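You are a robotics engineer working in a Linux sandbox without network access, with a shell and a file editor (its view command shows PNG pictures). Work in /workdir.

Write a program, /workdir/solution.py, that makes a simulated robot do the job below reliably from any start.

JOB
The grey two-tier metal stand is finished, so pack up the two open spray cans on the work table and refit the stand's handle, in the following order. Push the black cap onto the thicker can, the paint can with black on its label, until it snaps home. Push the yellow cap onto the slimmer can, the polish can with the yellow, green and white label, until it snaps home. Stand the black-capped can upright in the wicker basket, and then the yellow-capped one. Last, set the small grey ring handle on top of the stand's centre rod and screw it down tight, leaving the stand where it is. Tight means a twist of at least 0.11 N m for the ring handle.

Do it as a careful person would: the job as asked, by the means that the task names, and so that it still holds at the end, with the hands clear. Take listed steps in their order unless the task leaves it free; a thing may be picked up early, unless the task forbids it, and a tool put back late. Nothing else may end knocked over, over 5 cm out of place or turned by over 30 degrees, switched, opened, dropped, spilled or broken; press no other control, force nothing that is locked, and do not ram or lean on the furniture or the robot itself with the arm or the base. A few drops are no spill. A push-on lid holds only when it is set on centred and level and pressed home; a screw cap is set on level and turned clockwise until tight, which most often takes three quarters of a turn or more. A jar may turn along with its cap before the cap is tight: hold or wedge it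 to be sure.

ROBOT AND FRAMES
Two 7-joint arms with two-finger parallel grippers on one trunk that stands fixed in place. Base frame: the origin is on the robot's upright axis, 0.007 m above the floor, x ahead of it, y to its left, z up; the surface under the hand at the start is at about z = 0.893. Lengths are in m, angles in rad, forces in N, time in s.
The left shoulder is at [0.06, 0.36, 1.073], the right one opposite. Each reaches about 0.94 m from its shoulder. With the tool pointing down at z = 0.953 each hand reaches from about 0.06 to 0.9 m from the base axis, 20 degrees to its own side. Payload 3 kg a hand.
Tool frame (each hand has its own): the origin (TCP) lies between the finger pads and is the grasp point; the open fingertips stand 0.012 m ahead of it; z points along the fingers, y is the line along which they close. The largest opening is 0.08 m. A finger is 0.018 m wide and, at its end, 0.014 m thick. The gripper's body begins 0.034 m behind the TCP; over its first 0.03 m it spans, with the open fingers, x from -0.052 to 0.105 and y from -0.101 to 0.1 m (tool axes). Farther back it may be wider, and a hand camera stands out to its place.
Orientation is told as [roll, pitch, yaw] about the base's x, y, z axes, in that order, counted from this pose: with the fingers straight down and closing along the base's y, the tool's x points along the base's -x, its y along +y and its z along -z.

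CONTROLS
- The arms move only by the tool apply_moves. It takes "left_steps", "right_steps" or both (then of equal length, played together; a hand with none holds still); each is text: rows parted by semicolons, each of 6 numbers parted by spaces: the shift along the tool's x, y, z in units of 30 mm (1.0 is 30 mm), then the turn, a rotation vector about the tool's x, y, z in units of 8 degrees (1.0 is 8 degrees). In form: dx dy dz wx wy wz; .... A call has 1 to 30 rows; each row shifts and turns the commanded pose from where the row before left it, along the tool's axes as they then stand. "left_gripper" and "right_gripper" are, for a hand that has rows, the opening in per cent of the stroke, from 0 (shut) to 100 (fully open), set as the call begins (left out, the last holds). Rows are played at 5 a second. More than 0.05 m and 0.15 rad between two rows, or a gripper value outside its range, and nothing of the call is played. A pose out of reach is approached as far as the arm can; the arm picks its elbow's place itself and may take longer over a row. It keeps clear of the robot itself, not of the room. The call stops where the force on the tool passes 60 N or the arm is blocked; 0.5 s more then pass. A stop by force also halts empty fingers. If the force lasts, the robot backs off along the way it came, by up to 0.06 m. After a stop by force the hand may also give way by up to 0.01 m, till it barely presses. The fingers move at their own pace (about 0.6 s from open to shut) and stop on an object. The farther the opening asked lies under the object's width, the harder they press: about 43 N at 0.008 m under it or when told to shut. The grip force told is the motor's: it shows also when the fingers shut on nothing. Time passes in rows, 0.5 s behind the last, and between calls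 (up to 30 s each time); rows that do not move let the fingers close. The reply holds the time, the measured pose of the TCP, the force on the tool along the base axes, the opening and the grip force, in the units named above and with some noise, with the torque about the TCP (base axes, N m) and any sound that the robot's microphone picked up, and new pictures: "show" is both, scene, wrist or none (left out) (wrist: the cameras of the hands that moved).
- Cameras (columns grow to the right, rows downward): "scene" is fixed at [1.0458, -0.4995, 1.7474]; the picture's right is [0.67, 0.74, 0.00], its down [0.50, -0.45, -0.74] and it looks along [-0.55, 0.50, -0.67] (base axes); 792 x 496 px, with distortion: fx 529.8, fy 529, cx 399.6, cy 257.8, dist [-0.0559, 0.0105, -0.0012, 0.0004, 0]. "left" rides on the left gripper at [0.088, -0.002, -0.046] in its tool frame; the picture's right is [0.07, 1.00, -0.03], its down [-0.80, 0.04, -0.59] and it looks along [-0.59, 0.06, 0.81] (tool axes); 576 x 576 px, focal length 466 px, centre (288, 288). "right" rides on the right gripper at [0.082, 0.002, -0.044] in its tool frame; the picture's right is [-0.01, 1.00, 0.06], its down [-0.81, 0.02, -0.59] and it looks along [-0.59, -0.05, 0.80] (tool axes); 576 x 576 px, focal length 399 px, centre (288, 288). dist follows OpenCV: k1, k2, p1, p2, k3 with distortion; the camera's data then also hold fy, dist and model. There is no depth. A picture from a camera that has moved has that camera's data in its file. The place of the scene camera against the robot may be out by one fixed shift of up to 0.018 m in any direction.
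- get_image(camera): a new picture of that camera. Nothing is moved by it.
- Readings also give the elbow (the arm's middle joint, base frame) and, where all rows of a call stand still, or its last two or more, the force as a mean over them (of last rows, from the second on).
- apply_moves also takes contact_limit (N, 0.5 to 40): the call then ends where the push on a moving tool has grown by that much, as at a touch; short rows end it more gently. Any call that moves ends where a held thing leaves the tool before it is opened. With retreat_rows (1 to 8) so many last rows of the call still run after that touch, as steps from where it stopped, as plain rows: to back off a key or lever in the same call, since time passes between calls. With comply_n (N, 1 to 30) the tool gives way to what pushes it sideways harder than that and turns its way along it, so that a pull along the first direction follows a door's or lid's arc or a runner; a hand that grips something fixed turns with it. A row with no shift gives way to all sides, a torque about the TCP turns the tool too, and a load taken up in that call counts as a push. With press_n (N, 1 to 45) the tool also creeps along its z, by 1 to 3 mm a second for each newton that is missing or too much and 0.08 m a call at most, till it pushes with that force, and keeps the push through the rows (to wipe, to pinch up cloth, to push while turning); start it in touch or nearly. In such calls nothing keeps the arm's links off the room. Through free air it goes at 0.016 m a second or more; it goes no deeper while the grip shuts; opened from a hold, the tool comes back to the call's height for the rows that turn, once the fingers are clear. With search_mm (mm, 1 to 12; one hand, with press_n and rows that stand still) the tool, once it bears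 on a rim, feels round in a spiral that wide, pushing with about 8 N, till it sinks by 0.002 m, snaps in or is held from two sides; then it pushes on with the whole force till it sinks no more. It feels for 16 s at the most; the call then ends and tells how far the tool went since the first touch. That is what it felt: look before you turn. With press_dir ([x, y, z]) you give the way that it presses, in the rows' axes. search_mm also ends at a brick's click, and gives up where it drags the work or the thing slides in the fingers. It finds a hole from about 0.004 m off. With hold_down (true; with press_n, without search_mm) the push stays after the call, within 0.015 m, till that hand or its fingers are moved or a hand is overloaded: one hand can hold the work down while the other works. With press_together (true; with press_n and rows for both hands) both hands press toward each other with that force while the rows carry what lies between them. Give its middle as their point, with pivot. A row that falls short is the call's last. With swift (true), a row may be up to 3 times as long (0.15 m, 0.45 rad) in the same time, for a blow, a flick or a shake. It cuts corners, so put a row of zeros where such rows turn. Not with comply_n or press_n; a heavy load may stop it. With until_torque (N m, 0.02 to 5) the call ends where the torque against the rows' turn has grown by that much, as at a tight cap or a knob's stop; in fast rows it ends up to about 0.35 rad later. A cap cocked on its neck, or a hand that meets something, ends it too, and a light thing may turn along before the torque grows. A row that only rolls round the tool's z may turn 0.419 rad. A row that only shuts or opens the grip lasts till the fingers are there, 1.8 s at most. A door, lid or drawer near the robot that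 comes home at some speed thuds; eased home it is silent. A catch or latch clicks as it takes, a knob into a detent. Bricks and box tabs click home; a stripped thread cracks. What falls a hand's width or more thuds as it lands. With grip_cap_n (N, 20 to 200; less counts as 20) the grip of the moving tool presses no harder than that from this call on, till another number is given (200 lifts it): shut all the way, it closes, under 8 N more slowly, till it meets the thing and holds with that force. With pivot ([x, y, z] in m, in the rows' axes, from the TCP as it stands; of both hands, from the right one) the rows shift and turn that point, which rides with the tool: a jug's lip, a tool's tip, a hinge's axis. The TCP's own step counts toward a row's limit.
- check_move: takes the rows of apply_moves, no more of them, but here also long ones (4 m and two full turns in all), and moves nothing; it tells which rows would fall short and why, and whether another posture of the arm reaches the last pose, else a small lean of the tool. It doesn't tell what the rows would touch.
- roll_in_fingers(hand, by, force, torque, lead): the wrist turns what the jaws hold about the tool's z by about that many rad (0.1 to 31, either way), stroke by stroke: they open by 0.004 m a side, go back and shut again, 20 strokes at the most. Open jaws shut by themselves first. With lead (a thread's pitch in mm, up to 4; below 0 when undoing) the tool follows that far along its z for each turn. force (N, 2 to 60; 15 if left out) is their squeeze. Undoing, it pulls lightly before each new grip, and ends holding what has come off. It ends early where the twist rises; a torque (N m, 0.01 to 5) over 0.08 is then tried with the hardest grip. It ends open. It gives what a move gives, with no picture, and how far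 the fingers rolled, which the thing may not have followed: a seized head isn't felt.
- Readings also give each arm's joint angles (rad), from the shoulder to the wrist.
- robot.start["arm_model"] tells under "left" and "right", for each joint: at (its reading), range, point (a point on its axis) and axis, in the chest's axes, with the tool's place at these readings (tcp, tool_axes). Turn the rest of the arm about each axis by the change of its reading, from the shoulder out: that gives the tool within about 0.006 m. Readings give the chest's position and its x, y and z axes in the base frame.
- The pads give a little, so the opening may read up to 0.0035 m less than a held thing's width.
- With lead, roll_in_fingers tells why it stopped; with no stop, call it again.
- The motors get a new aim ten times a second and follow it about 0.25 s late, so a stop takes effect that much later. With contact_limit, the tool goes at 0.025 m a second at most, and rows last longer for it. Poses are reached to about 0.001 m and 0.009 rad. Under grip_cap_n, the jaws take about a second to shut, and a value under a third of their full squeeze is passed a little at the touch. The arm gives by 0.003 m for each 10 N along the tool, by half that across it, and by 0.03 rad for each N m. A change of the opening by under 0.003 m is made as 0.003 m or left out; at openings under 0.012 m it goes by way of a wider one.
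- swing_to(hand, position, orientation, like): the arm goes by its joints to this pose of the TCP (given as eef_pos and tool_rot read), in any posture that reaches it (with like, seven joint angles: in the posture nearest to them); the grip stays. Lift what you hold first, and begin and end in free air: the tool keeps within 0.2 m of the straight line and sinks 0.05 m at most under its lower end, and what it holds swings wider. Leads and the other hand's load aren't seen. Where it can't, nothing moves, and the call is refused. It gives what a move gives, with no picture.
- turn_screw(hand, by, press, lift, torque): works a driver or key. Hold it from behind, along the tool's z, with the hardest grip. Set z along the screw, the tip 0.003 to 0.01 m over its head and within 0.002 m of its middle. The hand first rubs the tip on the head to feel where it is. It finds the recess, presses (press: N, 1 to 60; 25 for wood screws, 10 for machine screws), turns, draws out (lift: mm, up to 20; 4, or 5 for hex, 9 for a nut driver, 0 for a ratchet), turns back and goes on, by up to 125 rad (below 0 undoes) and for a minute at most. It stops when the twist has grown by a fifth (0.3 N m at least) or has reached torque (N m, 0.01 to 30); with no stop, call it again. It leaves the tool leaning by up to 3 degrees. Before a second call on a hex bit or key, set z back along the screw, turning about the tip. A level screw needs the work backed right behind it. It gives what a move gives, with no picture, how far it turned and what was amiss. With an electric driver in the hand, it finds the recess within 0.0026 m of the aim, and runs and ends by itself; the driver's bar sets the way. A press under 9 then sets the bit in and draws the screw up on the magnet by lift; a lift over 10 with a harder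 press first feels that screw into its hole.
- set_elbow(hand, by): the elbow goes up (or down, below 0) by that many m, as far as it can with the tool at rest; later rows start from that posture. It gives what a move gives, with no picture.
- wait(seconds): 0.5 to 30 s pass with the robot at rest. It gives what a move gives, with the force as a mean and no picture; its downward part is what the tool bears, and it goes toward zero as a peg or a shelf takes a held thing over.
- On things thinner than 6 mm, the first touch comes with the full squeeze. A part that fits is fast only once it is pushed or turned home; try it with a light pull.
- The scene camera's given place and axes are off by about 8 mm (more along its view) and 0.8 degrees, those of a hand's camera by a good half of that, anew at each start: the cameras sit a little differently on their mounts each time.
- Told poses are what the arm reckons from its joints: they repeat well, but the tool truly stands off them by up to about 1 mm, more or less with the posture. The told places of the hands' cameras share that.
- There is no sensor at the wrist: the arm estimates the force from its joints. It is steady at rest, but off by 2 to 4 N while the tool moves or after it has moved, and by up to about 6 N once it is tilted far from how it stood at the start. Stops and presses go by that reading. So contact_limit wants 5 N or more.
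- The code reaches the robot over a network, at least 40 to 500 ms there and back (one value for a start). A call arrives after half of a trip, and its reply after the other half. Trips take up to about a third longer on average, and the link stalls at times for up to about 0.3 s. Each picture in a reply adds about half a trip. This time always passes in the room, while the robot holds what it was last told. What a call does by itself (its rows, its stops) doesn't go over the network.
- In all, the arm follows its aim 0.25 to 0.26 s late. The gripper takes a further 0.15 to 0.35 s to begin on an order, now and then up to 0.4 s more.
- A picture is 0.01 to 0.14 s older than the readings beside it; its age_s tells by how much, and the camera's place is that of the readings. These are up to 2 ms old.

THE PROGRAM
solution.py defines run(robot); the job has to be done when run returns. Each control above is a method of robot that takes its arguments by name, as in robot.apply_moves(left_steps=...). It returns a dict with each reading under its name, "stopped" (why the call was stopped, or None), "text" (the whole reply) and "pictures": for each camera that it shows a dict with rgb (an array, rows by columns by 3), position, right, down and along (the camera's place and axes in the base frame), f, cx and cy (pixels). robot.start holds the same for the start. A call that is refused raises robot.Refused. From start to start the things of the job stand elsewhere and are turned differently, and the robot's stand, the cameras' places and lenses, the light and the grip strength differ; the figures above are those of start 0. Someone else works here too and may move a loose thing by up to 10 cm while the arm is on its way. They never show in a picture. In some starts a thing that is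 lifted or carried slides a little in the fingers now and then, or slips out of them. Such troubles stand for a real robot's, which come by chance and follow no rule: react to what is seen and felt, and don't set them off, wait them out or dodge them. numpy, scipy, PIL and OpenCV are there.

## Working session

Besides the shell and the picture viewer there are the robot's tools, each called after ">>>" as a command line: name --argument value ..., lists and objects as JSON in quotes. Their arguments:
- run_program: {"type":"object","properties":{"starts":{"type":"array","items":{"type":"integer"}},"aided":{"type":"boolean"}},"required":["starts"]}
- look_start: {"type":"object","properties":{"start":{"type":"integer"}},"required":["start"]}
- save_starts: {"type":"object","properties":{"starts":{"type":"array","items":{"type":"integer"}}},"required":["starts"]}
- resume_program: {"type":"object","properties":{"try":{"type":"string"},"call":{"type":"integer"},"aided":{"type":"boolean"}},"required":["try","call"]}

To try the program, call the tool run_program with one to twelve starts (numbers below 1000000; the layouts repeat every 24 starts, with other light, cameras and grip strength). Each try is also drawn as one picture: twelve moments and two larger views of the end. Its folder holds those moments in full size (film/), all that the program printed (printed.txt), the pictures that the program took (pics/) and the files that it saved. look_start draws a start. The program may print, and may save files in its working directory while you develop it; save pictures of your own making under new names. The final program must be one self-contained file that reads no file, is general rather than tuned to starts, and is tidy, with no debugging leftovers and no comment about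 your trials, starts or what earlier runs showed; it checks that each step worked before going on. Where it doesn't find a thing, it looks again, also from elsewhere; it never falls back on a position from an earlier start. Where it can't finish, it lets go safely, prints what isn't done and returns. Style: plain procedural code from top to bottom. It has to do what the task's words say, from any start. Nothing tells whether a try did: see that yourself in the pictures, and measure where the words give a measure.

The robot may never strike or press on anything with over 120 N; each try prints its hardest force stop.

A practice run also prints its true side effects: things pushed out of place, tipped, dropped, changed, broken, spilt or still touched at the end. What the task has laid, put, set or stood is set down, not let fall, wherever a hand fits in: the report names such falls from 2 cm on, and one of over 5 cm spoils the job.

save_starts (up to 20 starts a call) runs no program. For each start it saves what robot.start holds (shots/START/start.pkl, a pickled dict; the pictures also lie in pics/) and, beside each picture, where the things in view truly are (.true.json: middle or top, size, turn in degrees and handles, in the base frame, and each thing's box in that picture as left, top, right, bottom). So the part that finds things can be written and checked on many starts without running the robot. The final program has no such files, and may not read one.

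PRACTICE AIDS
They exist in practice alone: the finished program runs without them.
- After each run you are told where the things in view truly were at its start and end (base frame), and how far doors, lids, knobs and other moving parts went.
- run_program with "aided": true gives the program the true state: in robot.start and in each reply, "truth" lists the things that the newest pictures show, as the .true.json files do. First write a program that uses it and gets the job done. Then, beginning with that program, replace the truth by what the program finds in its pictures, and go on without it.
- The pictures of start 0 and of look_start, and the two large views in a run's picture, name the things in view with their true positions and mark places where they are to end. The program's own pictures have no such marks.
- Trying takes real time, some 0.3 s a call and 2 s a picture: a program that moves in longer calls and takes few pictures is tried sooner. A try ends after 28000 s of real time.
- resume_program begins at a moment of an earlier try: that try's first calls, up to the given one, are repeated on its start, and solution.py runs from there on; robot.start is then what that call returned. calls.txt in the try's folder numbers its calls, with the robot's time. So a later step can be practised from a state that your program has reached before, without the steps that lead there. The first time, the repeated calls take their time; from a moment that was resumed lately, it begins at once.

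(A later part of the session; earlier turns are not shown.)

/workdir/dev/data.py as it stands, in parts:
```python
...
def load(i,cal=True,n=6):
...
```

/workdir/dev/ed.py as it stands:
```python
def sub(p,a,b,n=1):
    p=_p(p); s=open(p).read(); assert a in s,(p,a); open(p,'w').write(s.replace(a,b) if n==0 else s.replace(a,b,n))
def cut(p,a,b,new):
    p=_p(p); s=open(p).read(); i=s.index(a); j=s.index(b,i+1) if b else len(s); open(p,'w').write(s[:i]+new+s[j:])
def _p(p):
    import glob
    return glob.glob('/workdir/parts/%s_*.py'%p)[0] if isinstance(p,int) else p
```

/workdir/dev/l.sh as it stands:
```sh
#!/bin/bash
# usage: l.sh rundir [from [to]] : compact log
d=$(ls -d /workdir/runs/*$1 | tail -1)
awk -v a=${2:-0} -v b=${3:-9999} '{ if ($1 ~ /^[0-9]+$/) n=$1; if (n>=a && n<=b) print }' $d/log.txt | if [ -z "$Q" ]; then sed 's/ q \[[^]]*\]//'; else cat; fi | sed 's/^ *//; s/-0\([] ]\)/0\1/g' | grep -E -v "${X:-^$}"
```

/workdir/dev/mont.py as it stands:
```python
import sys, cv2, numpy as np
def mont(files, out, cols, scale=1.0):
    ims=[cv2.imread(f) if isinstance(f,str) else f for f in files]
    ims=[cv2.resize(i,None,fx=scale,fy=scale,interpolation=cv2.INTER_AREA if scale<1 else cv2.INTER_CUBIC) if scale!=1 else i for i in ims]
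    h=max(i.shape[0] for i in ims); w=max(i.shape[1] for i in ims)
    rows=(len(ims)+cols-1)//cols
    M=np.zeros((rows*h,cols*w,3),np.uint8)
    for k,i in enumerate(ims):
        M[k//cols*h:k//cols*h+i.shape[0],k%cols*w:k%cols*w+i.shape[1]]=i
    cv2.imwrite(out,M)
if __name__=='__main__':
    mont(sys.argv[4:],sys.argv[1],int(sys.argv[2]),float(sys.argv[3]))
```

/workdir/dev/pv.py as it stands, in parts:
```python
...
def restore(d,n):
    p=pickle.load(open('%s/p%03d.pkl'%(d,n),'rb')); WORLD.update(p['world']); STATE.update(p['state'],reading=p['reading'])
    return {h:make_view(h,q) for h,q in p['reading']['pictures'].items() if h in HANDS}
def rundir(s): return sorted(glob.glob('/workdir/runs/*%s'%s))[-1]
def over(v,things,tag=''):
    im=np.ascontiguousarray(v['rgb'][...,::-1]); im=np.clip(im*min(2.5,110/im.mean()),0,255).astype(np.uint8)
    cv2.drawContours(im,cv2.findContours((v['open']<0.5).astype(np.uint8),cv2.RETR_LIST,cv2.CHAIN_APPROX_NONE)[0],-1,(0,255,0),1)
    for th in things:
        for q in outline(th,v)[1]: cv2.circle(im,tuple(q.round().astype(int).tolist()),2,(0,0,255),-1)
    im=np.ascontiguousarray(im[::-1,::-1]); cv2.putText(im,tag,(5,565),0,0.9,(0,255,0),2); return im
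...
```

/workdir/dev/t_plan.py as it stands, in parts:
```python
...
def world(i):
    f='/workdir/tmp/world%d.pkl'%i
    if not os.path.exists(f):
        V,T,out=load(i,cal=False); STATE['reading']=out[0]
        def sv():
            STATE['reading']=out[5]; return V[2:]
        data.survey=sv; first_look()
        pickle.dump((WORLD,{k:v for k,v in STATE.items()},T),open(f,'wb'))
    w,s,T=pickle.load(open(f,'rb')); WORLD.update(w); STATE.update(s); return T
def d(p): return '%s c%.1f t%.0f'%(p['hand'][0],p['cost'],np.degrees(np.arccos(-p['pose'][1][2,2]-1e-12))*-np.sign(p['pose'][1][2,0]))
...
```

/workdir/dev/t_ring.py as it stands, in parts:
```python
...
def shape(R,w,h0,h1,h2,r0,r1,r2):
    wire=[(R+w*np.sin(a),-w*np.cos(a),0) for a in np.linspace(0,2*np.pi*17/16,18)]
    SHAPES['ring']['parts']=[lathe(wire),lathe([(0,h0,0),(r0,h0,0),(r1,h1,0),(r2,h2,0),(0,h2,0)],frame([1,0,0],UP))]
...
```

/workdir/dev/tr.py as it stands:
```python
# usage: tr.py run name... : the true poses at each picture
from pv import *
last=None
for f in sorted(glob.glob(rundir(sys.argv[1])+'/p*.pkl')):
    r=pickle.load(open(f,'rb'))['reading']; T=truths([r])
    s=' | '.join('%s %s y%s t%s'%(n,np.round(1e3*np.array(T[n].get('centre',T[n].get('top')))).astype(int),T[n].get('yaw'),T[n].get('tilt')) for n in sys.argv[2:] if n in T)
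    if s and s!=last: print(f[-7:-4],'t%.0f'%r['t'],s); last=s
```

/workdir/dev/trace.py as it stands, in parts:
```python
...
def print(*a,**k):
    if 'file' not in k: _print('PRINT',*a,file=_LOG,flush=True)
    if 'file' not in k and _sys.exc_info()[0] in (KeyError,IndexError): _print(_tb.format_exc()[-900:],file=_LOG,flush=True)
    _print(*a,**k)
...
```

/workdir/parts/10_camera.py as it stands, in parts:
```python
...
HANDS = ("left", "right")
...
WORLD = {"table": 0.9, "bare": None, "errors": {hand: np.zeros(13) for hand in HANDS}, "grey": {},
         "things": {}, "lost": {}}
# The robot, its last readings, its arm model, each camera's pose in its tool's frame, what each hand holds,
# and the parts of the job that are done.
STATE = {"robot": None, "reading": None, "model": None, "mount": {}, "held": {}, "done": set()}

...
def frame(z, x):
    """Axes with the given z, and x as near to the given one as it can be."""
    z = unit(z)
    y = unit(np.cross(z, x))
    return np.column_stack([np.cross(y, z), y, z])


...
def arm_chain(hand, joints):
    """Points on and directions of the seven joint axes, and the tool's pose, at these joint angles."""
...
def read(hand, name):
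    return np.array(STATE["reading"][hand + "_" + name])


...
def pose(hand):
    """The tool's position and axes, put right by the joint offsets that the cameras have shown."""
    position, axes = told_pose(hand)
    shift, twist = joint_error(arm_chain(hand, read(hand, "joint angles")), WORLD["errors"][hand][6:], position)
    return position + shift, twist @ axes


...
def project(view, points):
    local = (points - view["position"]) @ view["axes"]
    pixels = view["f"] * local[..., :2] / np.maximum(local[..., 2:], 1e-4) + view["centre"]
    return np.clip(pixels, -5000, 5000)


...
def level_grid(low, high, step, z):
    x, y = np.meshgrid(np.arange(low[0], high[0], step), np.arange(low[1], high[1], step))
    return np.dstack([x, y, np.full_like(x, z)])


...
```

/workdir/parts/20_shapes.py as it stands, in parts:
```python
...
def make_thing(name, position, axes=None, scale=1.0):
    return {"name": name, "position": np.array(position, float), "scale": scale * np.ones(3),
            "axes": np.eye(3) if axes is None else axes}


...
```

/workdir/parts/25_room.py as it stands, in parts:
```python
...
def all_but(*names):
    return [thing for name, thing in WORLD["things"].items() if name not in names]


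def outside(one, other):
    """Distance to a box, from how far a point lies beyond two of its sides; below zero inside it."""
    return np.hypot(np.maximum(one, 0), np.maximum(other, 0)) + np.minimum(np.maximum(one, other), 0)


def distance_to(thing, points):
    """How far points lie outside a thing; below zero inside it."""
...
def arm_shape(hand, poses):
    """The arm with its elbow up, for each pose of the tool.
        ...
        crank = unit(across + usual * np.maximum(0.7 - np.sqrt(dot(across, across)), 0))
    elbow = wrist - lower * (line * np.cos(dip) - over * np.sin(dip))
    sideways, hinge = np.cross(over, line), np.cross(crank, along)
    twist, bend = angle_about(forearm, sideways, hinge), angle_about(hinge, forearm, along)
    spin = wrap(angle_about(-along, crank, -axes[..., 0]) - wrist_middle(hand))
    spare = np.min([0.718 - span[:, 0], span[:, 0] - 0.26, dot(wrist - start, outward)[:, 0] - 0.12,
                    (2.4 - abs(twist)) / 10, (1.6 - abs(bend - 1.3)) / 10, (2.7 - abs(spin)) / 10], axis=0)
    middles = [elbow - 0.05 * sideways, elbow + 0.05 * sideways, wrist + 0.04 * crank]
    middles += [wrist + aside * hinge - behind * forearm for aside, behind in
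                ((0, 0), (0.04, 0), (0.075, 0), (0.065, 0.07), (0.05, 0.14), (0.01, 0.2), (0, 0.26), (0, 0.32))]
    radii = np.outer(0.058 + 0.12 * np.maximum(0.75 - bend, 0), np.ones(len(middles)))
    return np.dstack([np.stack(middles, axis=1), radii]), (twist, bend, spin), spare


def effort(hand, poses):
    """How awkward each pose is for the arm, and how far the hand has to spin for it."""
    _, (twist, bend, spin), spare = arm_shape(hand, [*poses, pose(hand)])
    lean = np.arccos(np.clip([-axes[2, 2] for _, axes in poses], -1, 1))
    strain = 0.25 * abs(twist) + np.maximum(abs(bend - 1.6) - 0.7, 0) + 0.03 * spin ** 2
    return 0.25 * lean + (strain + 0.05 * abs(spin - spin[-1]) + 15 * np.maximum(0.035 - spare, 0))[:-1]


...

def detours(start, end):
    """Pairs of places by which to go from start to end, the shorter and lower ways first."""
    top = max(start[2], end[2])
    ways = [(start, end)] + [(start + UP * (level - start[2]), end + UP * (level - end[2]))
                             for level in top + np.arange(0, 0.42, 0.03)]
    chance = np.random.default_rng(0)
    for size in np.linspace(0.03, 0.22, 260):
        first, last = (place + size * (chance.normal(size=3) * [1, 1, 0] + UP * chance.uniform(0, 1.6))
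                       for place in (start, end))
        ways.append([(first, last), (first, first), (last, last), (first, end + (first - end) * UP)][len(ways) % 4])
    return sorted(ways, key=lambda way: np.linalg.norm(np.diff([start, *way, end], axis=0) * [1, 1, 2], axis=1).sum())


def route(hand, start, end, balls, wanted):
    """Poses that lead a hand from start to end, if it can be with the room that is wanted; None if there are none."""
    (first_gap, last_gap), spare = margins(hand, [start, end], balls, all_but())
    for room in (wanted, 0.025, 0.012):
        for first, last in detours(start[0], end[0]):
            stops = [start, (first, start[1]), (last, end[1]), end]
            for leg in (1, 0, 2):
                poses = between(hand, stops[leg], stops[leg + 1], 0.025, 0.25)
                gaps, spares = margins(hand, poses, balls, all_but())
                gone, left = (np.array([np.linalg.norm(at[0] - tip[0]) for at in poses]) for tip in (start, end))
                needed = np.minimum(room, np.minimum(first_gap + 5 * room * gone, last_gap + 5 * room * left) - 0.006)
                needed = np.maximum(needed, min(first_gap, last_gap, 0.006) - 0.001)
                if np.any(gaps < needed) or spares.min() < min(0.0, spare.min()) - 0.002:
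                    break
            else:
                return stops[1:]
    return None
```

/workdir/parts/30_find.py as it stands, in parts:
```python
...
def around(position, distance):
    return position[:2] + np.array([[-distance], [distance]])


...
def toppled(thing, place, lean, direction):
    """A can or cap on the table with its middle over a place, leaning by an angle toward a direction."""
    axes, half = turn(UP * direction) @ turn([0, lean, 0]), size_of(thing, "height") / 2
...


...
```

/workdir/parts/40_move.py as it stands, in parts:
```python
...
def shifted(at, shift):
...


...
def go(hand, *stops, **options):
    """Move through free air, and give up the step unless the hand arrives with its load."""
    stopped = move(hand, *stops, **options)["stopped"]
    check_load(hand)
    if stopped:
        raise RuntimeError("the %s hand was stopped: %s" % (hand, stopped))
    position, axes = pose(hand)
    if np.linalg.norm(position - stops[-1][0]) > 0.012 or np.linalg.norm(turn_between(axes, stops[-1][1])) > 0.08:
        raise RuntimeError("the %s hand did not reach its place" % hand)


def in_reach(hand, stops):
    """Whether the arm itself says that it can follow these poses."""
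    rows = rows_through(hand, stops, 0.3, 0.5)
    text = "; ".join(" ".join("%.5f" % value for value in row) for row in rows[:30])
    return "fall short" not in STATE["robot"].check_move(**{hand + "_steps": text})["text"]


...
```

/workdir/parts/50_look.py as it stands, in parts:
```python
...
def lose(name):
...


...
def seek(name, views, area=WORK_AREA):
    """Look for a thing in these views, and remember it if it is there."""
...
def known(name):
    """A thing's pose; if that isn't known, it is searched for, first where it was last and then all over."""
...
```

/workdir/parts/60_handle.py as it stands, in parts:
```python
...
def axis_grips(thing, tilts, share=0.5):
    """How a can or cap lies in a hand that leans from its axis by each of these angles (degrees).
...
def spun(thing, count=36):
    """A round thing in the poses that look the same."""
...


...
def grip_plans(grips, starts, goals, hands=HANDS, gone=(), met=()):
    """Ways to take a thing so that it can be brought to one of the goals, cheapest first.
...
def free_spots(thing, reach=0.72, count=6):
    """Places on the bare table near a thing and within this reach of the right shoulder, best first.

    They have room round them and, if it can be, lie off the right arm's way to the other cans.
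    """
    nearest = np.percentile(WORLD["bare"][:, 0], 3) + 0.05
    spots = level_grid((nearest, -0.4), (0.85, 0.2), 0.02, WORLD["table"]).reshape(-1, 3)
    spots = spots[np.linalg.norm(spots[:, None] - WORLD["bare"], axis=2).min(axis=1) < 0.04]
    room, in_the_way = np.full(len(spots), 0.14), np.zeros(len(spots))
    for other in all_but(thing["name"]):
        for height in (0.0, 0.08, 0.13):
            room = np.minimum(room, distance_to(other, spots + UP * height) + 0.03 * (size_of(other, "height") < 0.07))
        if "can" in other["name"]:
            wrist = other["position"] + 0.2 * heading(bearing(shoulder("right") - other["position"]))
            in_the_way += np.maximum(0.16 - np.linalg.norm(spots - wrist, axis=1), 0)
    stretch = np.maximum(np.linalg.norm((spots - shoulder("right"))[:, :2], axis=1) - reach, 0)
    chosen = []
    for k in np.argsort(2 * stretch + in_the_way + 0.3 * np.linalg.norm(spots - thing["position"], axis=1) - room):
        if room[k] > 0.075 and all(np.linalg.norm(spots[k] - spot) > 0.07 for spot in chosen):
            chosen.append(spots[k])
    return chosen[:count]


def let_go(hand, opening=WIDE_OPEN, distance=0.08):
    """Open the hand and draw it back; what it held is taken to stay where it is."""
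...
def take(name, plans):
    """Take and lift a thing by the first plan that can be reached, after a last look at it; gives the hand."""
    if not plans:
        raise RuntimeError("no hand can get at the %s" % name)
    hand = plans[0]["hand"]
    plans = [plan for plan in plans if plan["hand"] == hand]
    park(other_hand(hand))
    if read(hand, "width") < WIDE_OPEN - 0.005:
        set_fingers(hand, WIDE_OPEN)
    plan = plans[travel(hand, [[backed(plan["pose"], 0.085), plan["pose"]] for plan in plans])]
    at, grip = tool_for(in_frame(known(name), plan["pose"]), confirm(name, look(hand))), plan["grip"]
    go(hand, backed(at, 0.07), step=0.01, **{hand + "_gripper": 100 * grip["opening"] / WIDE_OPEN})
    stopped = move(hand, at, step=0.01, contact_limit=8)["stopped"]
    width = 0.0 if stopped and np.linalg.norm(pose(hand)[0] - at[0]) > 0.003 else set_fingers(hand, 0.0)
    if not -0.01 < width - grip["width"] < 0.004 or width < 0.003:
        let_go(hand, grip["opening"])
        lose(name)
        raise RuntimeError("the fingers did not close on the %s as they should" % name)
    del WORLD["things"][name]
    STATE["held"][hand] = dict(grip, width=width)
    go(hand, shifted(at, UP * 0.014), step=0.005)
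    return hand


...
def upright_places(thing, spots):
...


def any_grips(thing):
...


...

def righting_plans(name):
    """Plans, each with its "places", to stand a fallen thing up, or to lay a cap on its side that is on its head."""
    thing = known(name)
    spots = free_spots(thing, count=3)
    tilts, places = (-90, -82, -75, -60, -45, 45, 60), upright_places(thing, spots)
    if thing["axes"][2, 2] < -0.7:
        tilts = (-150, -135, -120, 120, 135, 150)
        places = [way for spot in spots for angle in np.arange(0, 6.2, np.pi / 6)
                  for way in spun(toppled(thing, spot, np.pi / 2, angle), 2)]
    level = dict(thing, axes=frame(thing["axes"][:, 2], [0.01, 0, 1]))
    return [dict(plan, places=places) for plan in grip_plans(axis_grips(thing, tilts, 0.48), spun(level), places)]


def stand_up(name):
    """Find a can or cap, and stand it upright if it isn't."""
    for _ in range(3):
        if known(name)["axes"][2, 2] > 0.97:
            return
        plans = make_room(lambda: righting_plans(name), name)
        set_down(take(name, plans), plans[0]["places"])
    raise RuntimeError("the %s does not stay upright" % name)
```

```bash
cd /workdir/dev && export X='point_camera|park|look_round|measure_basket|raise_elbow|check_load|go<take|let_go|survey|first_look'; for s in 67 68 69 70; do echo "== $s"; n=$(./l.sh 034_start$s | grep -n -m1 -E "did not close|no hand can" | cut -d: -f1); ./l.sh 034_start$s | head -$n | tail -9 | cut -c1-150; done; echo == 74; ./l.sh 034_start74 | grep -B6 -A3 "DROP yellow" | cut -c1-150
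```

```text
== 67
159 t347 go<go<travel r [647 -313 1288] [-1 0 64] F [0 1 0] Tz0.00 w79.8
remember: black capped can [799 -78 934] m0.63 s1.005 err[-1.5 -1.6 -0.1] tilt 90.0/90 
take black capped can l c1.5 t-19 l c1.9 t-9
162 t359 go<go<travel r [341 -415 1403] [0 0 0] F [0 0 -2] Tz0.04 w79.8
164 t364 go<go<travel l [782 21 1016] [19 0 -95] F [-1 0 0] Tz-0.03 w80.1
165 t365 look<take<take l [782 21 1016] [19 0 -95] F [-1 0 0] Tz-0.04 w80.1
remember: black capped can [801 -78 934] m0.86 s1.005 err[-0.9 -1.7 -0.1] tilt 90.0/90 
167 t368 take<take<stand_up l [795 17 1011] [21 -1 -94] F [-1 0 0] Tz-0.06 w80.1 the left forearm leant on something, up to 70 N hardest press of base
PRINT Trying again, since the fingers did not close on the black capped can as they should.
== 68
146 t318 set_fingers<go<travel r [792 -11 1218] [-1 80 141] F [2 -4 -2] Tz0.35 w0.0
PRINT Trying again, since the black capped can slipped out of the fingers.
149 t326 go<go<travel r [639 31 1273] [3 -17 -6] F [0 -1 0] Tz0.37 w80.0
150 t328 go<go<travel r [602 41 1285] [14 4 -40] F [-1 0 0] Tz0.09 w80.0
153 t333 go<go<travel r [593 -96 1288] [-8 1 34] F [0 -1 -1] Tz0.26 w80.0
156 t337 go<go<travel r [707 -200 1284] [-15 4 89] F [0 0 -1] Tz0.04 w80.0
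remember: black capped can [823 -8 924] m0.80 s1.028 err[-1.6 -2.5 -1.1] tilt 90.0/90 
take black capped can
PRINT Trying again, since no hand can get at the black capped can.
== 69
163 t412 set_fingers<take<take r [588 -147 936] [0 -15 130] F [0 2 1] Tz-0.07 w65.1
166 t420 go<go<travel r [674 -94 1150] [1 -15 45] F [0 0 -2] Tz-0.15 w0.0 heard: thud STOP 23 (right hand): the held thing left the tool
PRINT Trying again, since the black cap slipped out of the fingers.
171 t429 go<go<travel r [497 -24 1301] [0 -1 -17] F [1 0 -1] Tz-0.08 w80.0
174 t434 go<go<travel r [562 -130 1287] [-6 8 39] F [0 2 -1] Tz-0.07 w80.0
177 t439 go<go<travel r [602 -271 1301] [-1 -1 72] F [0 2 -2] Tz-0.12 w80.0
remember: black cap [607 -27 940] m0.88 s0.991 err[0.4 1.8 0.4] tilt 90.0/90 
take black cap
PRINT Trying again, since no hand can get at the black cap.
== 70
DROP yellow cap 6/15
103 t238 set_fingers<go<travel r [638 -30 1172] [0 -15 121] F [2 2 3] Tz0.07 w0.0
PRINT Trying again, since the yellow cap slipped out of the fingers.
107 t247 go<go<travel r [446 38 1300] [-10 5 1] F [1 -2 -1] Tz-0.05 w80.0
110 t251 go<go<travel r [525 -88 1289] [-2 12 37] F [-1 2 2] Tz0.06 w80.0
113 t255 go<go<travel r [585 -225 1301] [4 3 72] F [2 0 1] Tz0.01 w80.0
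remember: yellow cap [608 -3 935] m0.77 s1.000 err[1.1 1.3 0.3] tilt 90.0/90 
take yellow cap
PRINT Trying again, since no hand can get at the yellow cap.
== 74
81 t179 look<take<take r [523 55 1005] [0 45 120] F [0 2 0] Tz0.24 w79.5
remember: yellow cap [553 4 907] m0.97 s1.004 err[-0.3 1.8 0.9] tilt 0.0/0 
83 t184 take<take<fetch_cap r [553 3 944] [0 45 120] F [1 0 1] Tz0.44 w79.5
84 t185 set_fingers<take<take r [553 3 945] [0 45 120] F [0 -1 3] Tz0.42 w52.5
87 t190 go<travel<hover r [440 -75 1070] [0 45 120] F [0 1 -1] Tz0.19 w52.5
88 t191 go<travel<hover r [366 -127 1146] [0 45 120] F [-1 1 0] Tz0.47 w64.4 heard: thud, thud
DROP yellow cap 6/36
89 t193 set_fingers<go<travel r [366 -127 1147] [0 45 120] F [-1 1 0] Tz0.43 w0.0 heard: thud
PRINT Trying again, since the yellow cap slipped out of the fingers.
94 t203 go<go<travel r [179 -85 1309] [-11 -6 4] F [1 -1 -1] Tz0.16 w79.9
```

```bash
cd /workdir/dev && ls ../runs/034_start67/film; python3 mont.py ../tmp/a.png 3 0.6 $(for s in 67 68 69 70 74; do ls ../runs/034_start$s/film/* | sed -n 12p; done)
```

```text
00_0s.png
01_59s.png
02_96s.png
03_126s.png
04_164s.png
05_207s.png
06_296s.png
07_366s.png
08_455s.png
09_563s.png
10_772s.png
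11_873s.png
```

View /workdir/tmp/a.png

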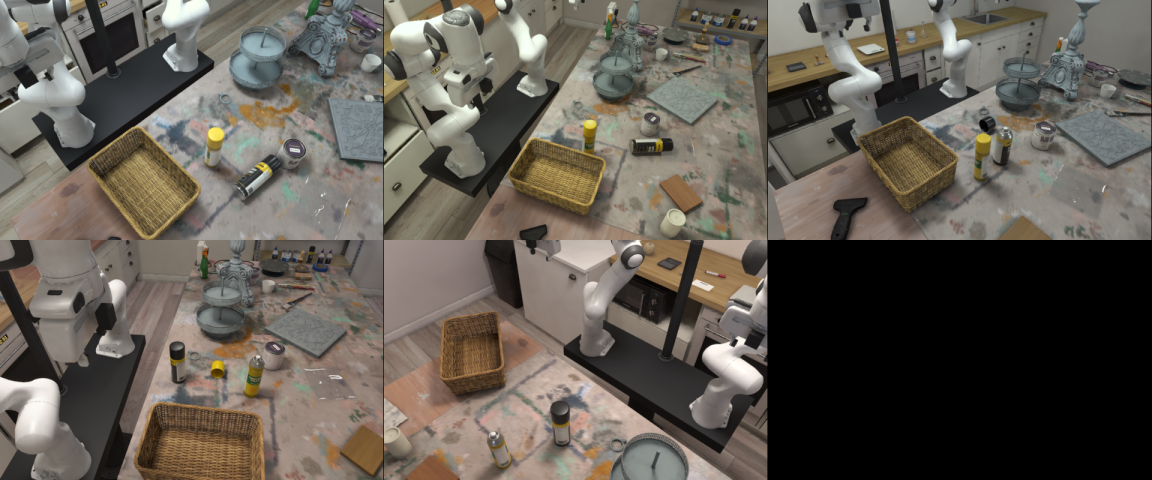

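```bash
cd /workdir/dev && grep -E "^167|remember: tin" ../runs/034_start67/log.txt | cut -c1-420; python3 tr.py 034_start67 tin; python3 - <<'E'
from pv import *
d=rundir('034_start67'); v=restore(d,165)['left']; print(list(WORLD['things']))
mont([over(v,all_but()),cv2.imread(d+'/film/07_366s.png')],'/workdir/tmp/a.png',2,0.9)
E
grep -L "remember: tin" ../runs/0[23]*/log.txt; grep -h "remember: tin" ../runs/03*/log.txt | awk '{print $6}' | sort | paste -sd' '
```

```text
      remember: tin [842 181 901] m0.87 s1.005  
167 t368 take<take<stand_up l [795 17 1011] [21 -1 -94] F [-1 0 -0] Tz-0.06 w80.1 q [5 7 -0 13 -1 8 -11] the left forearm leant on something, up to 70 N hardest press of base, trunk or arm so far: 69 N stops so far: 1 STOP 3 (left hand): the arm was blocked (forearm on something outside)
012 t67 tin [844 181 997] y104.0 t0
['basket', 'stand', 'tin', 'ring', 'yellow capped can', 'black capped can']
../runs/023_start47/log.txt
../runs/025_start38/log.txt
../runs/028_start49/log.txt
../runs/029_start49/log.txt
../runs/032_start50/log.txt
m0.73 m0.74 m0.76 m0.76 m0.78 m0.79 m0.80 m0.81 m0.81 m0.82 m0.82 m0.83 m0.84 m0.84 m0.84 m0.85 m0.85 m0.85 m0.85 m0.85 m0.86 m0.86 m0.86 m0.87 m0.87 m0.87 m0.87 m0.88
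```

View /workdir/tmp/a.png

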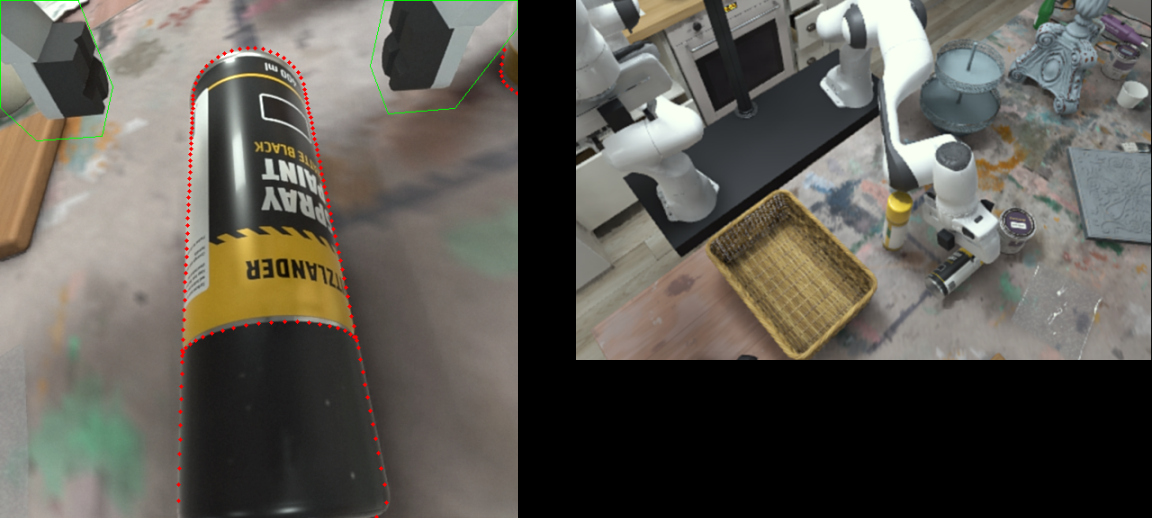

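```bash
cd /workdir/dev && cat > t_x.py <<'E'
from pv import *
d=rundir('034_start67'); restore(d,165)
h='left'; q=read(h,'joint angles'); print(q, read(h,'elbow'))
P,D,_,_=arm_chain(h,q); print(P[3:6],D[3:6])
b,ang,sp=arm_shape(h,[pose(h)]); print(b[0][[0,1,3]],ang,sp)
for n in('stand','yellow capped can'): print(n,known(n)['position'],distance_to(known(n),b[0][:,:3])-0.058)
E
python3 t_x.py; Q=1 X= ./l.sh 034_start67 160 167 | cut -c1-130; python3 tr.py 034_start67 stand; cat t_arm.py | head -30
```

```text
[ 0.483  0.693 -0.033  1.292 -0.133  0.848 -1.129] [0.296  0.2389 1.2639]
[[0.2962 0.2392 1.2634]
 [0.642  0.0707 1.1845]
 [0.642  0.0707 1.1845]] [[ 0.4418  0.8969  0.0211]
 [-0.8251  0.397   0.4021]
 [ 0.4846  0.8631  0.1422]]
[[0.275  0.1975 1.264  0.058 ]
 [0.3194 0.2871 1.264  0.058 ]
 [0.642  0.0711 1.1856 0.058 ]] (array([0.1614]), array([0.8509]), array([-0.3306])) [0.0585]
stand [0.4727 0.4115 0.9012] [0.1712 0.099  0.2639 0.2291 0.2101 0.1964 0.1552 0.1311 0.1397 0.1459 0.1582]
yellow capped can [ 0.6407 -0.0467  0.9012] [0.3761 0.3983 0.0477 0.0515 0.0847 0.1159 0.1436 0.184  0.2156 0.2676 0.3246]
160 t348 look<look_round<known r [647 -312 1288] [-1 0 63] F [0 1 -1] Tz-0.02 w79.8 q [0 1 1 13 0 17 -10]
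remember: black capped can [799 -78 934] m0.63 s1.005 err[-1.5 -1.6 -0.1] tilt 90.0/90 
take black capped can l c1.5 t-19 l c1.9 t-9
162 t359 go<go<travel r [341 -415 1403] [0 0 0] F [0 0 -2] Tz0.04 w79.8 q [-2 -6 0 18 0 20 -2]
164 t364 go<go<travel l [782 21 1016] [19 0 -95] F [-1 0 0] Tz-0.03 w80.1 q [5 7 0 13 -1 8 -11]
165 t365 look<take<take l [782 21 1016] [19 0 -95] F [-1 0 0] Tz-0.04 w80.1 q [5 7 0 13 -1 8 -11]
remember: black capped can [801 -78 934] m0.86 s1.005 err[-0.9 -1.7 -0.1] tilt 90.0/90 
166 t366 go<go<take l [787 21 1006] [20 0 -94] F [-1 0 0] Tz-0.10 w80.1 q [5 7 0 13 -1 8 -11] the left forearm leant on something,
167 t368 take<take<stand_up l [795 17 1011] [21 -1 -94] F [-1 0 0] Tz-0.06 w80.1 q [5 7 0 13 -1 8 -11] the left forearm leant on s
001 t1 stand [ 473  412 1051] y-87.0 t0
from pv import *
restore(rundir('019_start47'),60)
def dot(a,b): return np.sum(a*b,axis=-1,keepdims=True)
def post(hand,P,A,w0=0.7):
    upper, lower, start = 0.3266, 0.3928, shoulder(hand)
    along=A[...,2]; back=P-0.207*along
    outward=unit((back-start)*[1,1,0])
    carried=outward-(along-UP)*dot(outward,along)/(1-along[...,2:])
    off=carried
    for _ in range(4):
        wrist=back-0.088*off
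        span=np.linalg.norm(wrist-start,axis=-1,keepdims=True); line=(wrist-start)/span
        side=unit(np.cross(UP,line)); over=np.cross(line,side)
        dip=np.arccos(np.clip((span**2+lower**2-upper**2)/(2*span*lower),-1,1))
        elbow=wrist-lower*(line*np.cos(dip)-over*np.sin(dip))
        f=line*np.cos(dip+0.212)-over*np.sin(dip+0.212)
        across=f-dot(f,along)*along
        off=unit(across+carried*np.maximum(w0-np.linalg.norm(across,axis=-1,keepdims=True),0))
    q6=np.arctan2(dot(f,off),dot(f,along)); ax6=np.cross(off,along)
    q5=np.arctan2(dot(np.cross(side,ax6),f),dot(side,ax6))
    q7=np.arctan2(dot(np.cross(off,-A[...,0]),along),dot(off,-A[...,0]))
    return elbow,wrist,np.r_[q5,q6,q7]
if __name__=='__main__':
  for az,at,r in pickle.load(open(rundir('023_start47')+'/out.pkl','rb')):
    STATE['reading']=r; q=read('right','joint angles'); ch=arm_chain('right',q)
    e,w,qq=post('right',*pose('right'))
    print(np.round(np.degrees(az)),at[0],'elbow',np.round((e-ch[0][3])*1e3),'wrist',np.round((w-ch[0][5])*1e3),np.round(qq,2),q[4:])
```

```bash
cd /workdir/dev && cat > t_x.py <<'E'
from pv import *
ims=[]
for run,n,cam in (('033_start64',147,'left'),('033_start63',125,'left'),('034_start67',5,'left'),('034_start67',5,'right'),('034_start67',4,'left'),('034_start67',4,'right')):
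    v=restore(rundir(run),n)[cam]; im=np.ascontiguousarray(v['rgb'][...,::-1])
    for h in HANDS:
      for k,(*m,r) in enumerate(arm_shape(h,[pose(h)])[0][0]):
        dd=(m-v['position'])@v['axes'][:,2]
        if dd>0.1: cv2.circle(im,project(v,np.array(m)).astype(int).tolist(),int(v['f']*r/dd),(0,0,255) if k in(5,6,7) else (0,255,0),1)
    print(read('left','joint angles'),read('right','joint angles'))
    ims.append(im[::-1,::-1])
mont(ims,'/workdir/tmp/a.png',3,0.7)
E
python3 t_x.py
```

```text
[ 0.183 -0.428  0.609  1.913  0.379  1.066 -0.208] [-0.044  0.564  0.318  1.253 -1.021  2.271 -0.901]
[ 0.461 -0.209  0.389  1.749  0.079  1.183 -0.754] [-0.316  0.284  0.145  1.73   0.531  2.393  0.517]
[ 0.457  0.044  0.007  1.292 -0.133  1.536 -0.353] [-0.157 -0.293 -0.183  1.431 -0.098  2.087 -0.372]
[ 0.457  0.044  0.007  1.292 -0.133  1.536 -0.353] [-0.157 -0.293 -0.183  1.431 -0.098  2.087 -0.372]
[ 0.44  -0.208 -0.314  1.737 -0.168  0.913 -2.836] [ 0.389 -0.307 -0.325  1.881 -0.173  0.808 -2.794]
[ 0.44  -0.208 -0.314  1.737 -0.168  0.913 -2.836] [ 0.389 -0.307 -0.325  1.881 -0.173  0.808 -2.794]
```

View /workdir/tmp/a.png

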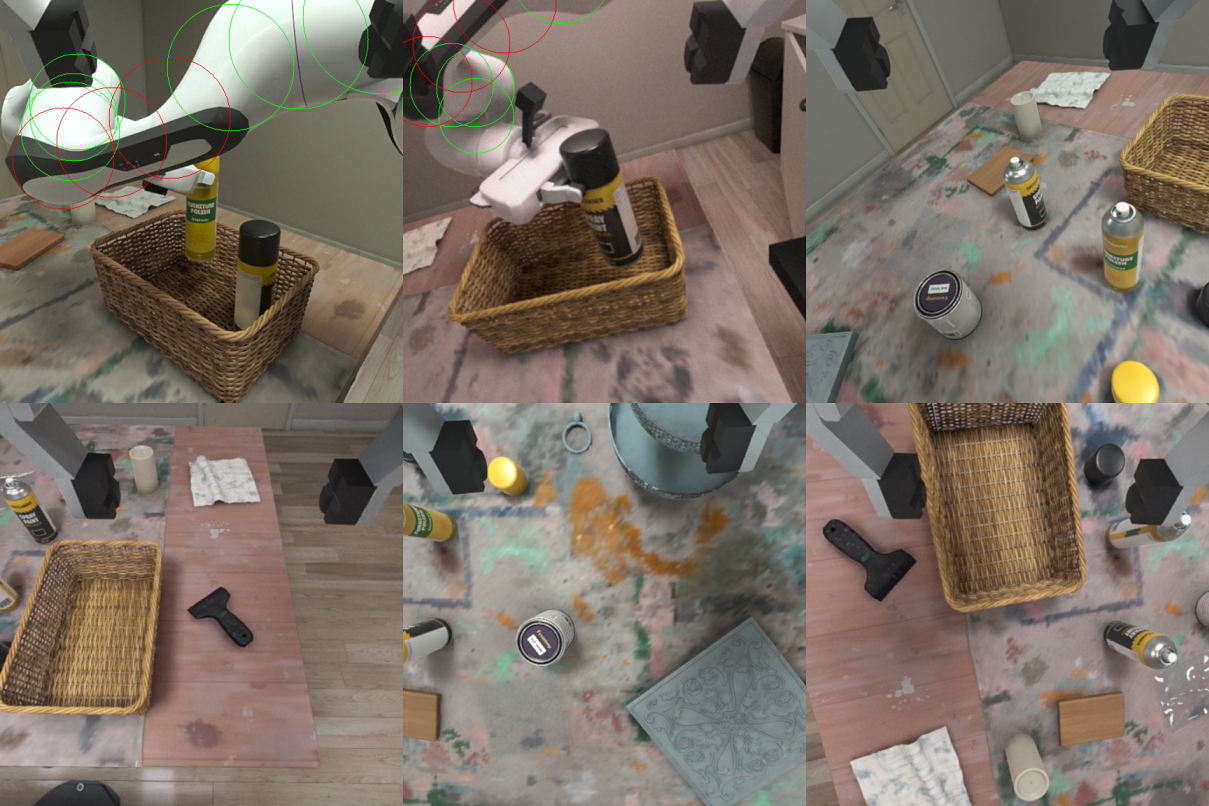

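```bash
cd /workdir/dev && cat > e_.py <<'E'
from ed import *
sub(25,'''    middles += [wrist + aside * hinge - behind * forearm for aside, behind in''','''    middles += [wrist - np.sign(start[1]) * inward * hinge - behind * forearm for inward, behind in''')
E
python3 e_.py; cat > t_x.py <<'E'
from pv import *
ims=[]; restore(rundir('034_start67'),5)
for i in (2,13,9):
    r=pickle.load(open('/workdir/shots/%d/start.pkl'%i,'rb')); STATE['reading']=r; p=r['pictures']['scene']
    v={'position':np.array(p['position']),'axes':np.column_stack([p[k] for k in('right','down','along')]),'f':p['f'],'centre':np.array([p['cx'],p['cy']])}
    im=np.ascontiguousarray(p['rgb'][...,::-1])
    for h in HANDS:
      for k,(*m,r) in enumerate(arm_shape(h,[pose(h)])[0][0]):
        dd=(m-v['position'])@v['axes'][:,2]
        if dd>0.1: cv2.circle(im,project(v,np.array(m)).astype(int).tolist(),int(v['f']*r/dd),(0,0,255) if k in(5,6,7) else (0,255,0),1)
    ims.append(im)
d=rundir('034_start67'); restore(d,165)
import json
print(sorted(os.listdir(d+'/pics'))[:6]); p=json.load(open(d+'/pics/000_scene.json')); im=cv2.imread(d+'/film/07_366s.png'); k=im.shape[1]/cv2.imread(d+'/pics/000_scene.png').shape[1]
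v={'position':np.array(p['position']),'axes':np.column_stack([p[k] for k in('right','down','along')]),'f':p['f']*k,'centre':np.array([p['cx'],p['cy']])*k}
for k,(*m,r) in enumerate(arm_shape('left',[pose('left')])[0][0]):
    dd=(m-v['position'])@v['axes'][:,2]
    cv2.circle(im,project(v,np.array(m)).astype(int).tolist(),int(v['f']*r/dd),(0,0,255) if k in(5,6,7) else (0,255,0),1)
mont([im],'/workdir/tmp/a.png',1,1)
E
python3 t_x.py
```

```text
['000_left.json', '000_left.png', '000_right.json', '000_right.png', '000_scene.json', '000_scene.png']
```

View /workdir/tmp/a.png

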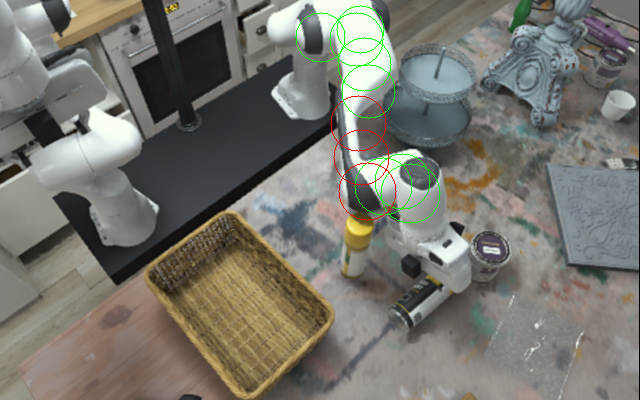

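```bash
cd /workdir/dev && cat > e_.py <<'E'
from ed import *
sub(25,'(0.04, 0), (0.075, 0), (0.065, 0.07), (0.05, 0.14)','(0.045, 0), (0.088, 0), (0.078, 0.07), (0.058, 0.14)')
sub(10,'''# The robot, its last readings, its arm model, each camera's pose in its tool's frame, what each hand holds,
# and the parts of the job that are done.
STATE = {"robot": None, "reading": None, "model": None, "mount": {}, "held": {}, "done": set()}''','''# The robot, its last readings, its arm model, each camera's pose in its tool's frame, what each hand holds,
# the poses that a hand failed to get to, and the parts of the job that are done.
STATE = {"robot": None, "reading": None, "model": None, "mount": {}, "held": {}, "missed": [], "done": set()}''')
sub(25,'''    """How awkward each pose is for the arm, and how far the hand has to spin for it."""''','''    """How awkward each pose is for the arm, how far the hand has to spin for it, and how like a missed one it is."""''')
sub(25,'''    return 0.25 * lean + (strain''','''    missed = [sum(side == hand and np.linalg.norm(at[0] - position) < 0.1 and np.sum(at[1] * axes) > 2.75
                  for side, at in STATE["missed"]) for position, axes in poses]
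    return 0.25 * lean + missed + (strain''')
cut(40,'''    if stopped:
        raise RuntimeError("the %s hand was stopped''','def in_reach','''    position, axes = pose(hand)
    if stopped or np.linalg.norm(position - stops[-1][0]) > 0.012 or np.sum(axes * stops[-1][1]) < 1 + 2 * np.cos(0.08):
        STATE["missed"].append((hand, stops[-1]))
        raise RuntimeError("the %s hand did not reach its place" % hand)


''')
sub(60,'''        let_go(hand, grip["opening"])
        lose(name)''','''        STATE["missed"].append((hand, at))
        let_go(hand, grip["opening"])
        lose(name)''')
sub(25,'''def detours(start, end):
    """Pairs of places by which to go from start to end, the shorter and lower ways first."""''','''def detours(start, end, nearest):
    """Pairs of places, at this x or beyond, by which to go from start to end; the shorter and lower ways first."""''')
sub(25,'''        ways.append([(first, last),''','''        first[0], last[0] = max(first[0], nearest), max(last[0], nearest)
        ways.append([(first, last),''')
sub(25,'''    """Poses that lead a hand from start to end, if it can be with the room that is wanted; None if there are none."""''','''    """Poses that lead a hand from start to end, or None.

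    If it can be, they leave the room that is wanted and keep a load well over the table.
    """
    inside = min(start[0][0], end[0][0], near_edge() + 0.12) if hand in STATE["held"] else 0.0''')
sub(25,'''    for room in (wanted, 0.025, 0.012):
        for first, last in detours(start[0], end[0]):''','''    for room, nearest in ((wanted, inside), (0.025, inside), (0.012, inside), (0.012, 0.0))[:3 + (inside > 0)]:
        for first, last in detours(start[0], end[0], nearest):''')
sub(25,'def outside(','''def near_edge():
    """The x from which on the table is surely there."""
    return np.percentile(WORLD["bare"][:, 0], 3)


def outside(''')
sub(60,'''    nearest = np.percentile(WORLD["bare"][:, 0], 3) + 0.05
    spots = level_grid((nearest, -0.4)''','''    spots = level_grid((near_edge() + 0.05, -0.4)''')
cut(60,'def righting_plans','def stand_up','''def righting_grips(thing):
    """Grips from the side, by which a thing can be turned end over end; a can is best held by its middle."""
    if thing["name"].endswith("cap"):
        return axis_grips(thing, (-150, -120, -105, -90, -75, -60, -45, 15, 30, 90, 105, 120, 150))
    return [dict(grip, cost=5 * abs(share - 0.48)) for share in (0.48, 0.35, 0.68)
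            for grip in axis_grips(thing, (-90, -80, 80, 90), share)]


def righting_plans(name):
    """Plans, each with its "places", to stand a fallen thing up or else to lay it so that this can be done."""
    thing = known(name)
    spots, grips = free_spots(thing, count=3), righting_grips(thing)
    starts, places = spun(dict(thing, axes=frame(thing["axes"][:, 2], [0.01, 0, 1]))), upright_places(thing, spots)
    if not grip_plans(grips, starts, places):
        sides = [spun(toppled(thing, spot, np.pi / 2, angle), 2) for spot in spots for angle in np.arange(0, 6.2, 0.7)]
        places = [dict(way, cost=plan["cost"]) for ways in sides for plan in grip_plans(grips, ways, places[::2])[:1]
                  for way in ways]
    return [dict(plan, places=places) for plan in grip_plans(grips, starts, places)]


''')
E
python3 e_.py; cat > t_x.py <<'E'
from pv import *
d=rundir('034_start67'); restore(d,165); h='left'
b=arm_shape(h,[shifted(pose(h),np.array([.005,0,-.010]))])[0][0]; print(distance_to(known('yellow capped can'),b[:,:3])-b[:,3])
for n in('black can','yellow can','black capped can','yellow capped can'):
  for s in(0.93,1.07):
    th=make_thing(n,[0,0,0],scale=s); print(n,s,[(int(round(np.degrees(np.arctan2(g['axes'][0,2],-g['axes'][2,2])))),int(-1e3*(g['position']@g['axes'])[2])) for g in any_grips(th)])
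for r,n,name in(('034_start67',165,'black capped can'),('034_start68',157,'black capped can'),('034_start69',178,'black cap'),('034_start70',114,'yellow cap')):
    V=[list(restore(rundir(r),k).values())[0] for k in ((n-6,n-3,n) if '67' not in r else (n,))]
    if name in WORLD['lost']: seek(name,V,around(WORLD['lost'][name]['position'],.28))
    t=time.time(); P=righting_plans(name); print(r,[(p['hand'],round(p['cost'],1),p['places'][0]['axes'][2,2].round(1)) for p in P[:3]],time.time()-t)
E
python3 t_x.py; sed -i 's/STATE.update(s); return T/STATE.update(s); STATE["missed"]=[]; return T/' t_plan.py;  (python3 t_pack.py "range(12)" > ../tmp/o1.txt &  python3 t_pack.py "range(36,48)" > ../tmp/o2.txt; wait); cat ../tmp/o1.txt ../tmp/o2.txt | sed -E 's/ ->\[[^]]*\]s[-0-9.]*/>/g'
```

```text
[ 0.369   0.392   0.042   0.0459  0.0122 -0.0086  0.0572  0.1287  0.2001  0.2595  0.3165]
black can 0.93 [(90, 119), (82, 120), (75, 124), (68, 119), (60, 122), (45, 125), (30, 131), (0, 135), (-30, 131), (-45, 125), (-60, 122)]
black can 1.07 [(90, 137), (82, 141), (75, 151), (68, 148), (60, 149), (45, 149), (-45, 149), (-60, 149)]
yellow can 0.93 [(90, 131), (82, 131), (75, 131), (68, 131), (60, 134), (45, 140), (30, 149), (0, 152), (-30, 149), (-45, 140), (-60, 134)]
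yellow can 1.07 [(90, 151), (82, 154), (75, 159), (68, 168), (60, 168), (45, 168), (-45, 168), (-60, 168)]
black capped can 0.93 [(74, 115), (74, 129)]
black capped can 1.07 [(84, 131), (84, 147)]
yellow capped can 0.93 [(68, 133), (68, 146)]
yellow capped can 1.07 [(76, 153), (76, 167)]
034_start67 [('left', np.float64(4.5), np.float64(1.0))] 0.25752830505371094
034_start68 [] 4.656206846237183
034_start69 [('left', np.float64(2.9), np.float64(1.0))] 0.3816652297973633
034_start70 [('left', np.float64(3.3), np.float64(1.0)), ('left', np.float64(3.7), np.float64(1.0)), ('left', np.float64(4.0), np.float64(1.0))] 0.3623223304748535
 0 bcan:r c0.8 t30> bcap:r c0.5 t-0 ycap:l c0.4 t-0 | bcan:r c2.8 t-80> | ycan:r c2.0 t-74> | hub NONE ring:r c0.5 t-0> 7.4s
 1 bcap:l c1.8 t-45 ycap:l c0.8 t15 | bcan:r c3.2 t-80> | ycan:r c2.5 t-68> | hub r c0.1 t0 1.7s
 2 bcan:r c1.5 t-45> bcap:r c0.7 t15 ycap:r c1.6 t-45 | bcan:r c2.3 t-82> | ycan:r c1.7 t-72> | hub NONE ring:r c0.4 t0> 3.9s
 3 bcap:r c1.9 t-45 ycap:r c0.9 t-30 | bcan:r c3.4 t-76> | ycan:r c1.9 t-72> | hub r c1.0 t0 3.3s
 4 bcan:r c1.1 t30> bcap:r c0.8 t-0 ycap:l c0.8 t-30 | bcan:r c2.8 t-78> | ycan:r c2.3 t-66> | hub r c0.2 t0 6.0s
 5 bcap:l c0.2 t-0 ycap:l c1.6 t-45 | bcan:r c1.6 t-74> | ycan:r c2.4 t-74> | hub NONE ring:r c0.6 t-0> 2.2s
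 6 bcan:r c1.4 t-45> bcap:r c0.5 t-0 ycap:l c0.3 t-0 | bcan:r c3.2 t-84> | ycan:r c2.4 t-74> | hub NONE ring:r c0.5 t-0> 7.9s
 7 bcap:r c2.0 t-60 ycap:l c0.4 t-0 | bcan:r c3.3 t-80> | ycan:r c1.8 t-70> | hub r c0.5 t0 3.3s
 8 bcap:r c0.7 t15 ycap:l c1.6 t-45 | bcan:r c2.5 t-74> | ycan:r c2.4 t-72> | hub r c0.1 t0 1.9s
 9 bcap:r c0.7 t15 ycap:r c1.9 t-45 | bcan:r c2.3 t-78> | ycan:r c2.6 t-68> | hub NONE ring:r c1.4 t11> 2.3s
10 bcan:r c1.8 t-45> bcap:r c0.5 t-30 ycan:r c4.7 t-82> ycap:r c1.7 t-60 | bcan:r c3.1 t-82> | ycan:r c2.0 t-74> | hub r c0.1 t0 8.1s
11 bcap:r c0.5 t-0 ycan:l c2.6 t60> ycap:r c0.8 t-30 | bcan:r c1.6 t-76> | ycan:r c1.8 t-72> | hub r c0.2 t0 4.0s
36 bcap:r c1.0 t-30 ycap:l c0.5 t-0 | bcan:r c2.2 t-76> | ycan:r c2.2 t-72> | hub NONE ring:r c0.9 t-0> 2.9s
37 bcan:l c1.7 t45> bcap:r c0.3 t-0 ycap:l c0.4 t-0 | bcan:r c2.3 t-84> | ycan:r c2.3 t-70> | hub r c0.2 t0 5.0s
38 bcan:r c1.8 t45> bcap:r c0.4 t-0 ycap:l c1.1 t-30 | bcan:r c2.5 t-78> | ycan:r c2.3 t-72> | hub r c0.4 t0 4.0s
39 bcap:l c0.2 t-0 ycap:r c1.6 t-45 | bcan:r c2.9 t-78> | ycan:r c2.2 t-74> | hub NONE ring:r c1.8 t-0> 3.8s
40 bcan:r c1.2 t-30> bcap:r c0.3 t-0 ycap:r c1.3 t-30 | bcan:r c3.4 t-78> | ycan:r c2.5 t-70> | hub NONE ring:r c0.5 t0> 6.5s
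41 bcap:r c1.2 t-30 bcan:r c1.6 t-82> ycap:r c1.8 t-45 | bcan:r c2.7 t-82> | ycan:r c2.3 t-68> | hub r c0.2 t0 9.5s
42 bcap:l c0.2 t-0 ycap:r c1.5 t-45 | bcan:r c1.7 t-76> | ycan:r c2.1 t-72> | hub NONE ring:r c1.1 t-0> 2.9s
43 bcap:r c1.3 t-30 ycap:r c0.1 t-0 | bcan:r c3.2 t-78> | ycan:r c1.9 t-72> | hub NONE ring:r c0.7 t0> 3.4s
44 bcap:r c1.0 t-30 ycap:r c0.2 t-0 | bcan:r c2.5 t-80> | ycan:r c1.6 t-74> | hub r c0.6 t0 3.7s
45 bcap:r c1.3 t-30 ycap:r c0.2 t-0 | bcan:r c3.0 t-78> | ycan:r c1.6 t-66> | hub NONE ring:r c0.9 t0> 4.4s
46 bcan:r c0.1 t-0> bcap:l c0.2 t-0 ycap:r c0.7 t15 | bcan:r c2.5 t-74> | ycan:r c1.8 t-72> | hub r c2.6 t0 ring:r c0.7 t0> 7.8s
47 bcap:r c1.0 t-30 ycap:l c0.4 t-0 | bcan:r c2.1 t-82> | ycan:r c1.8 t-70> | hub r c0.9 t0 1.9s
```

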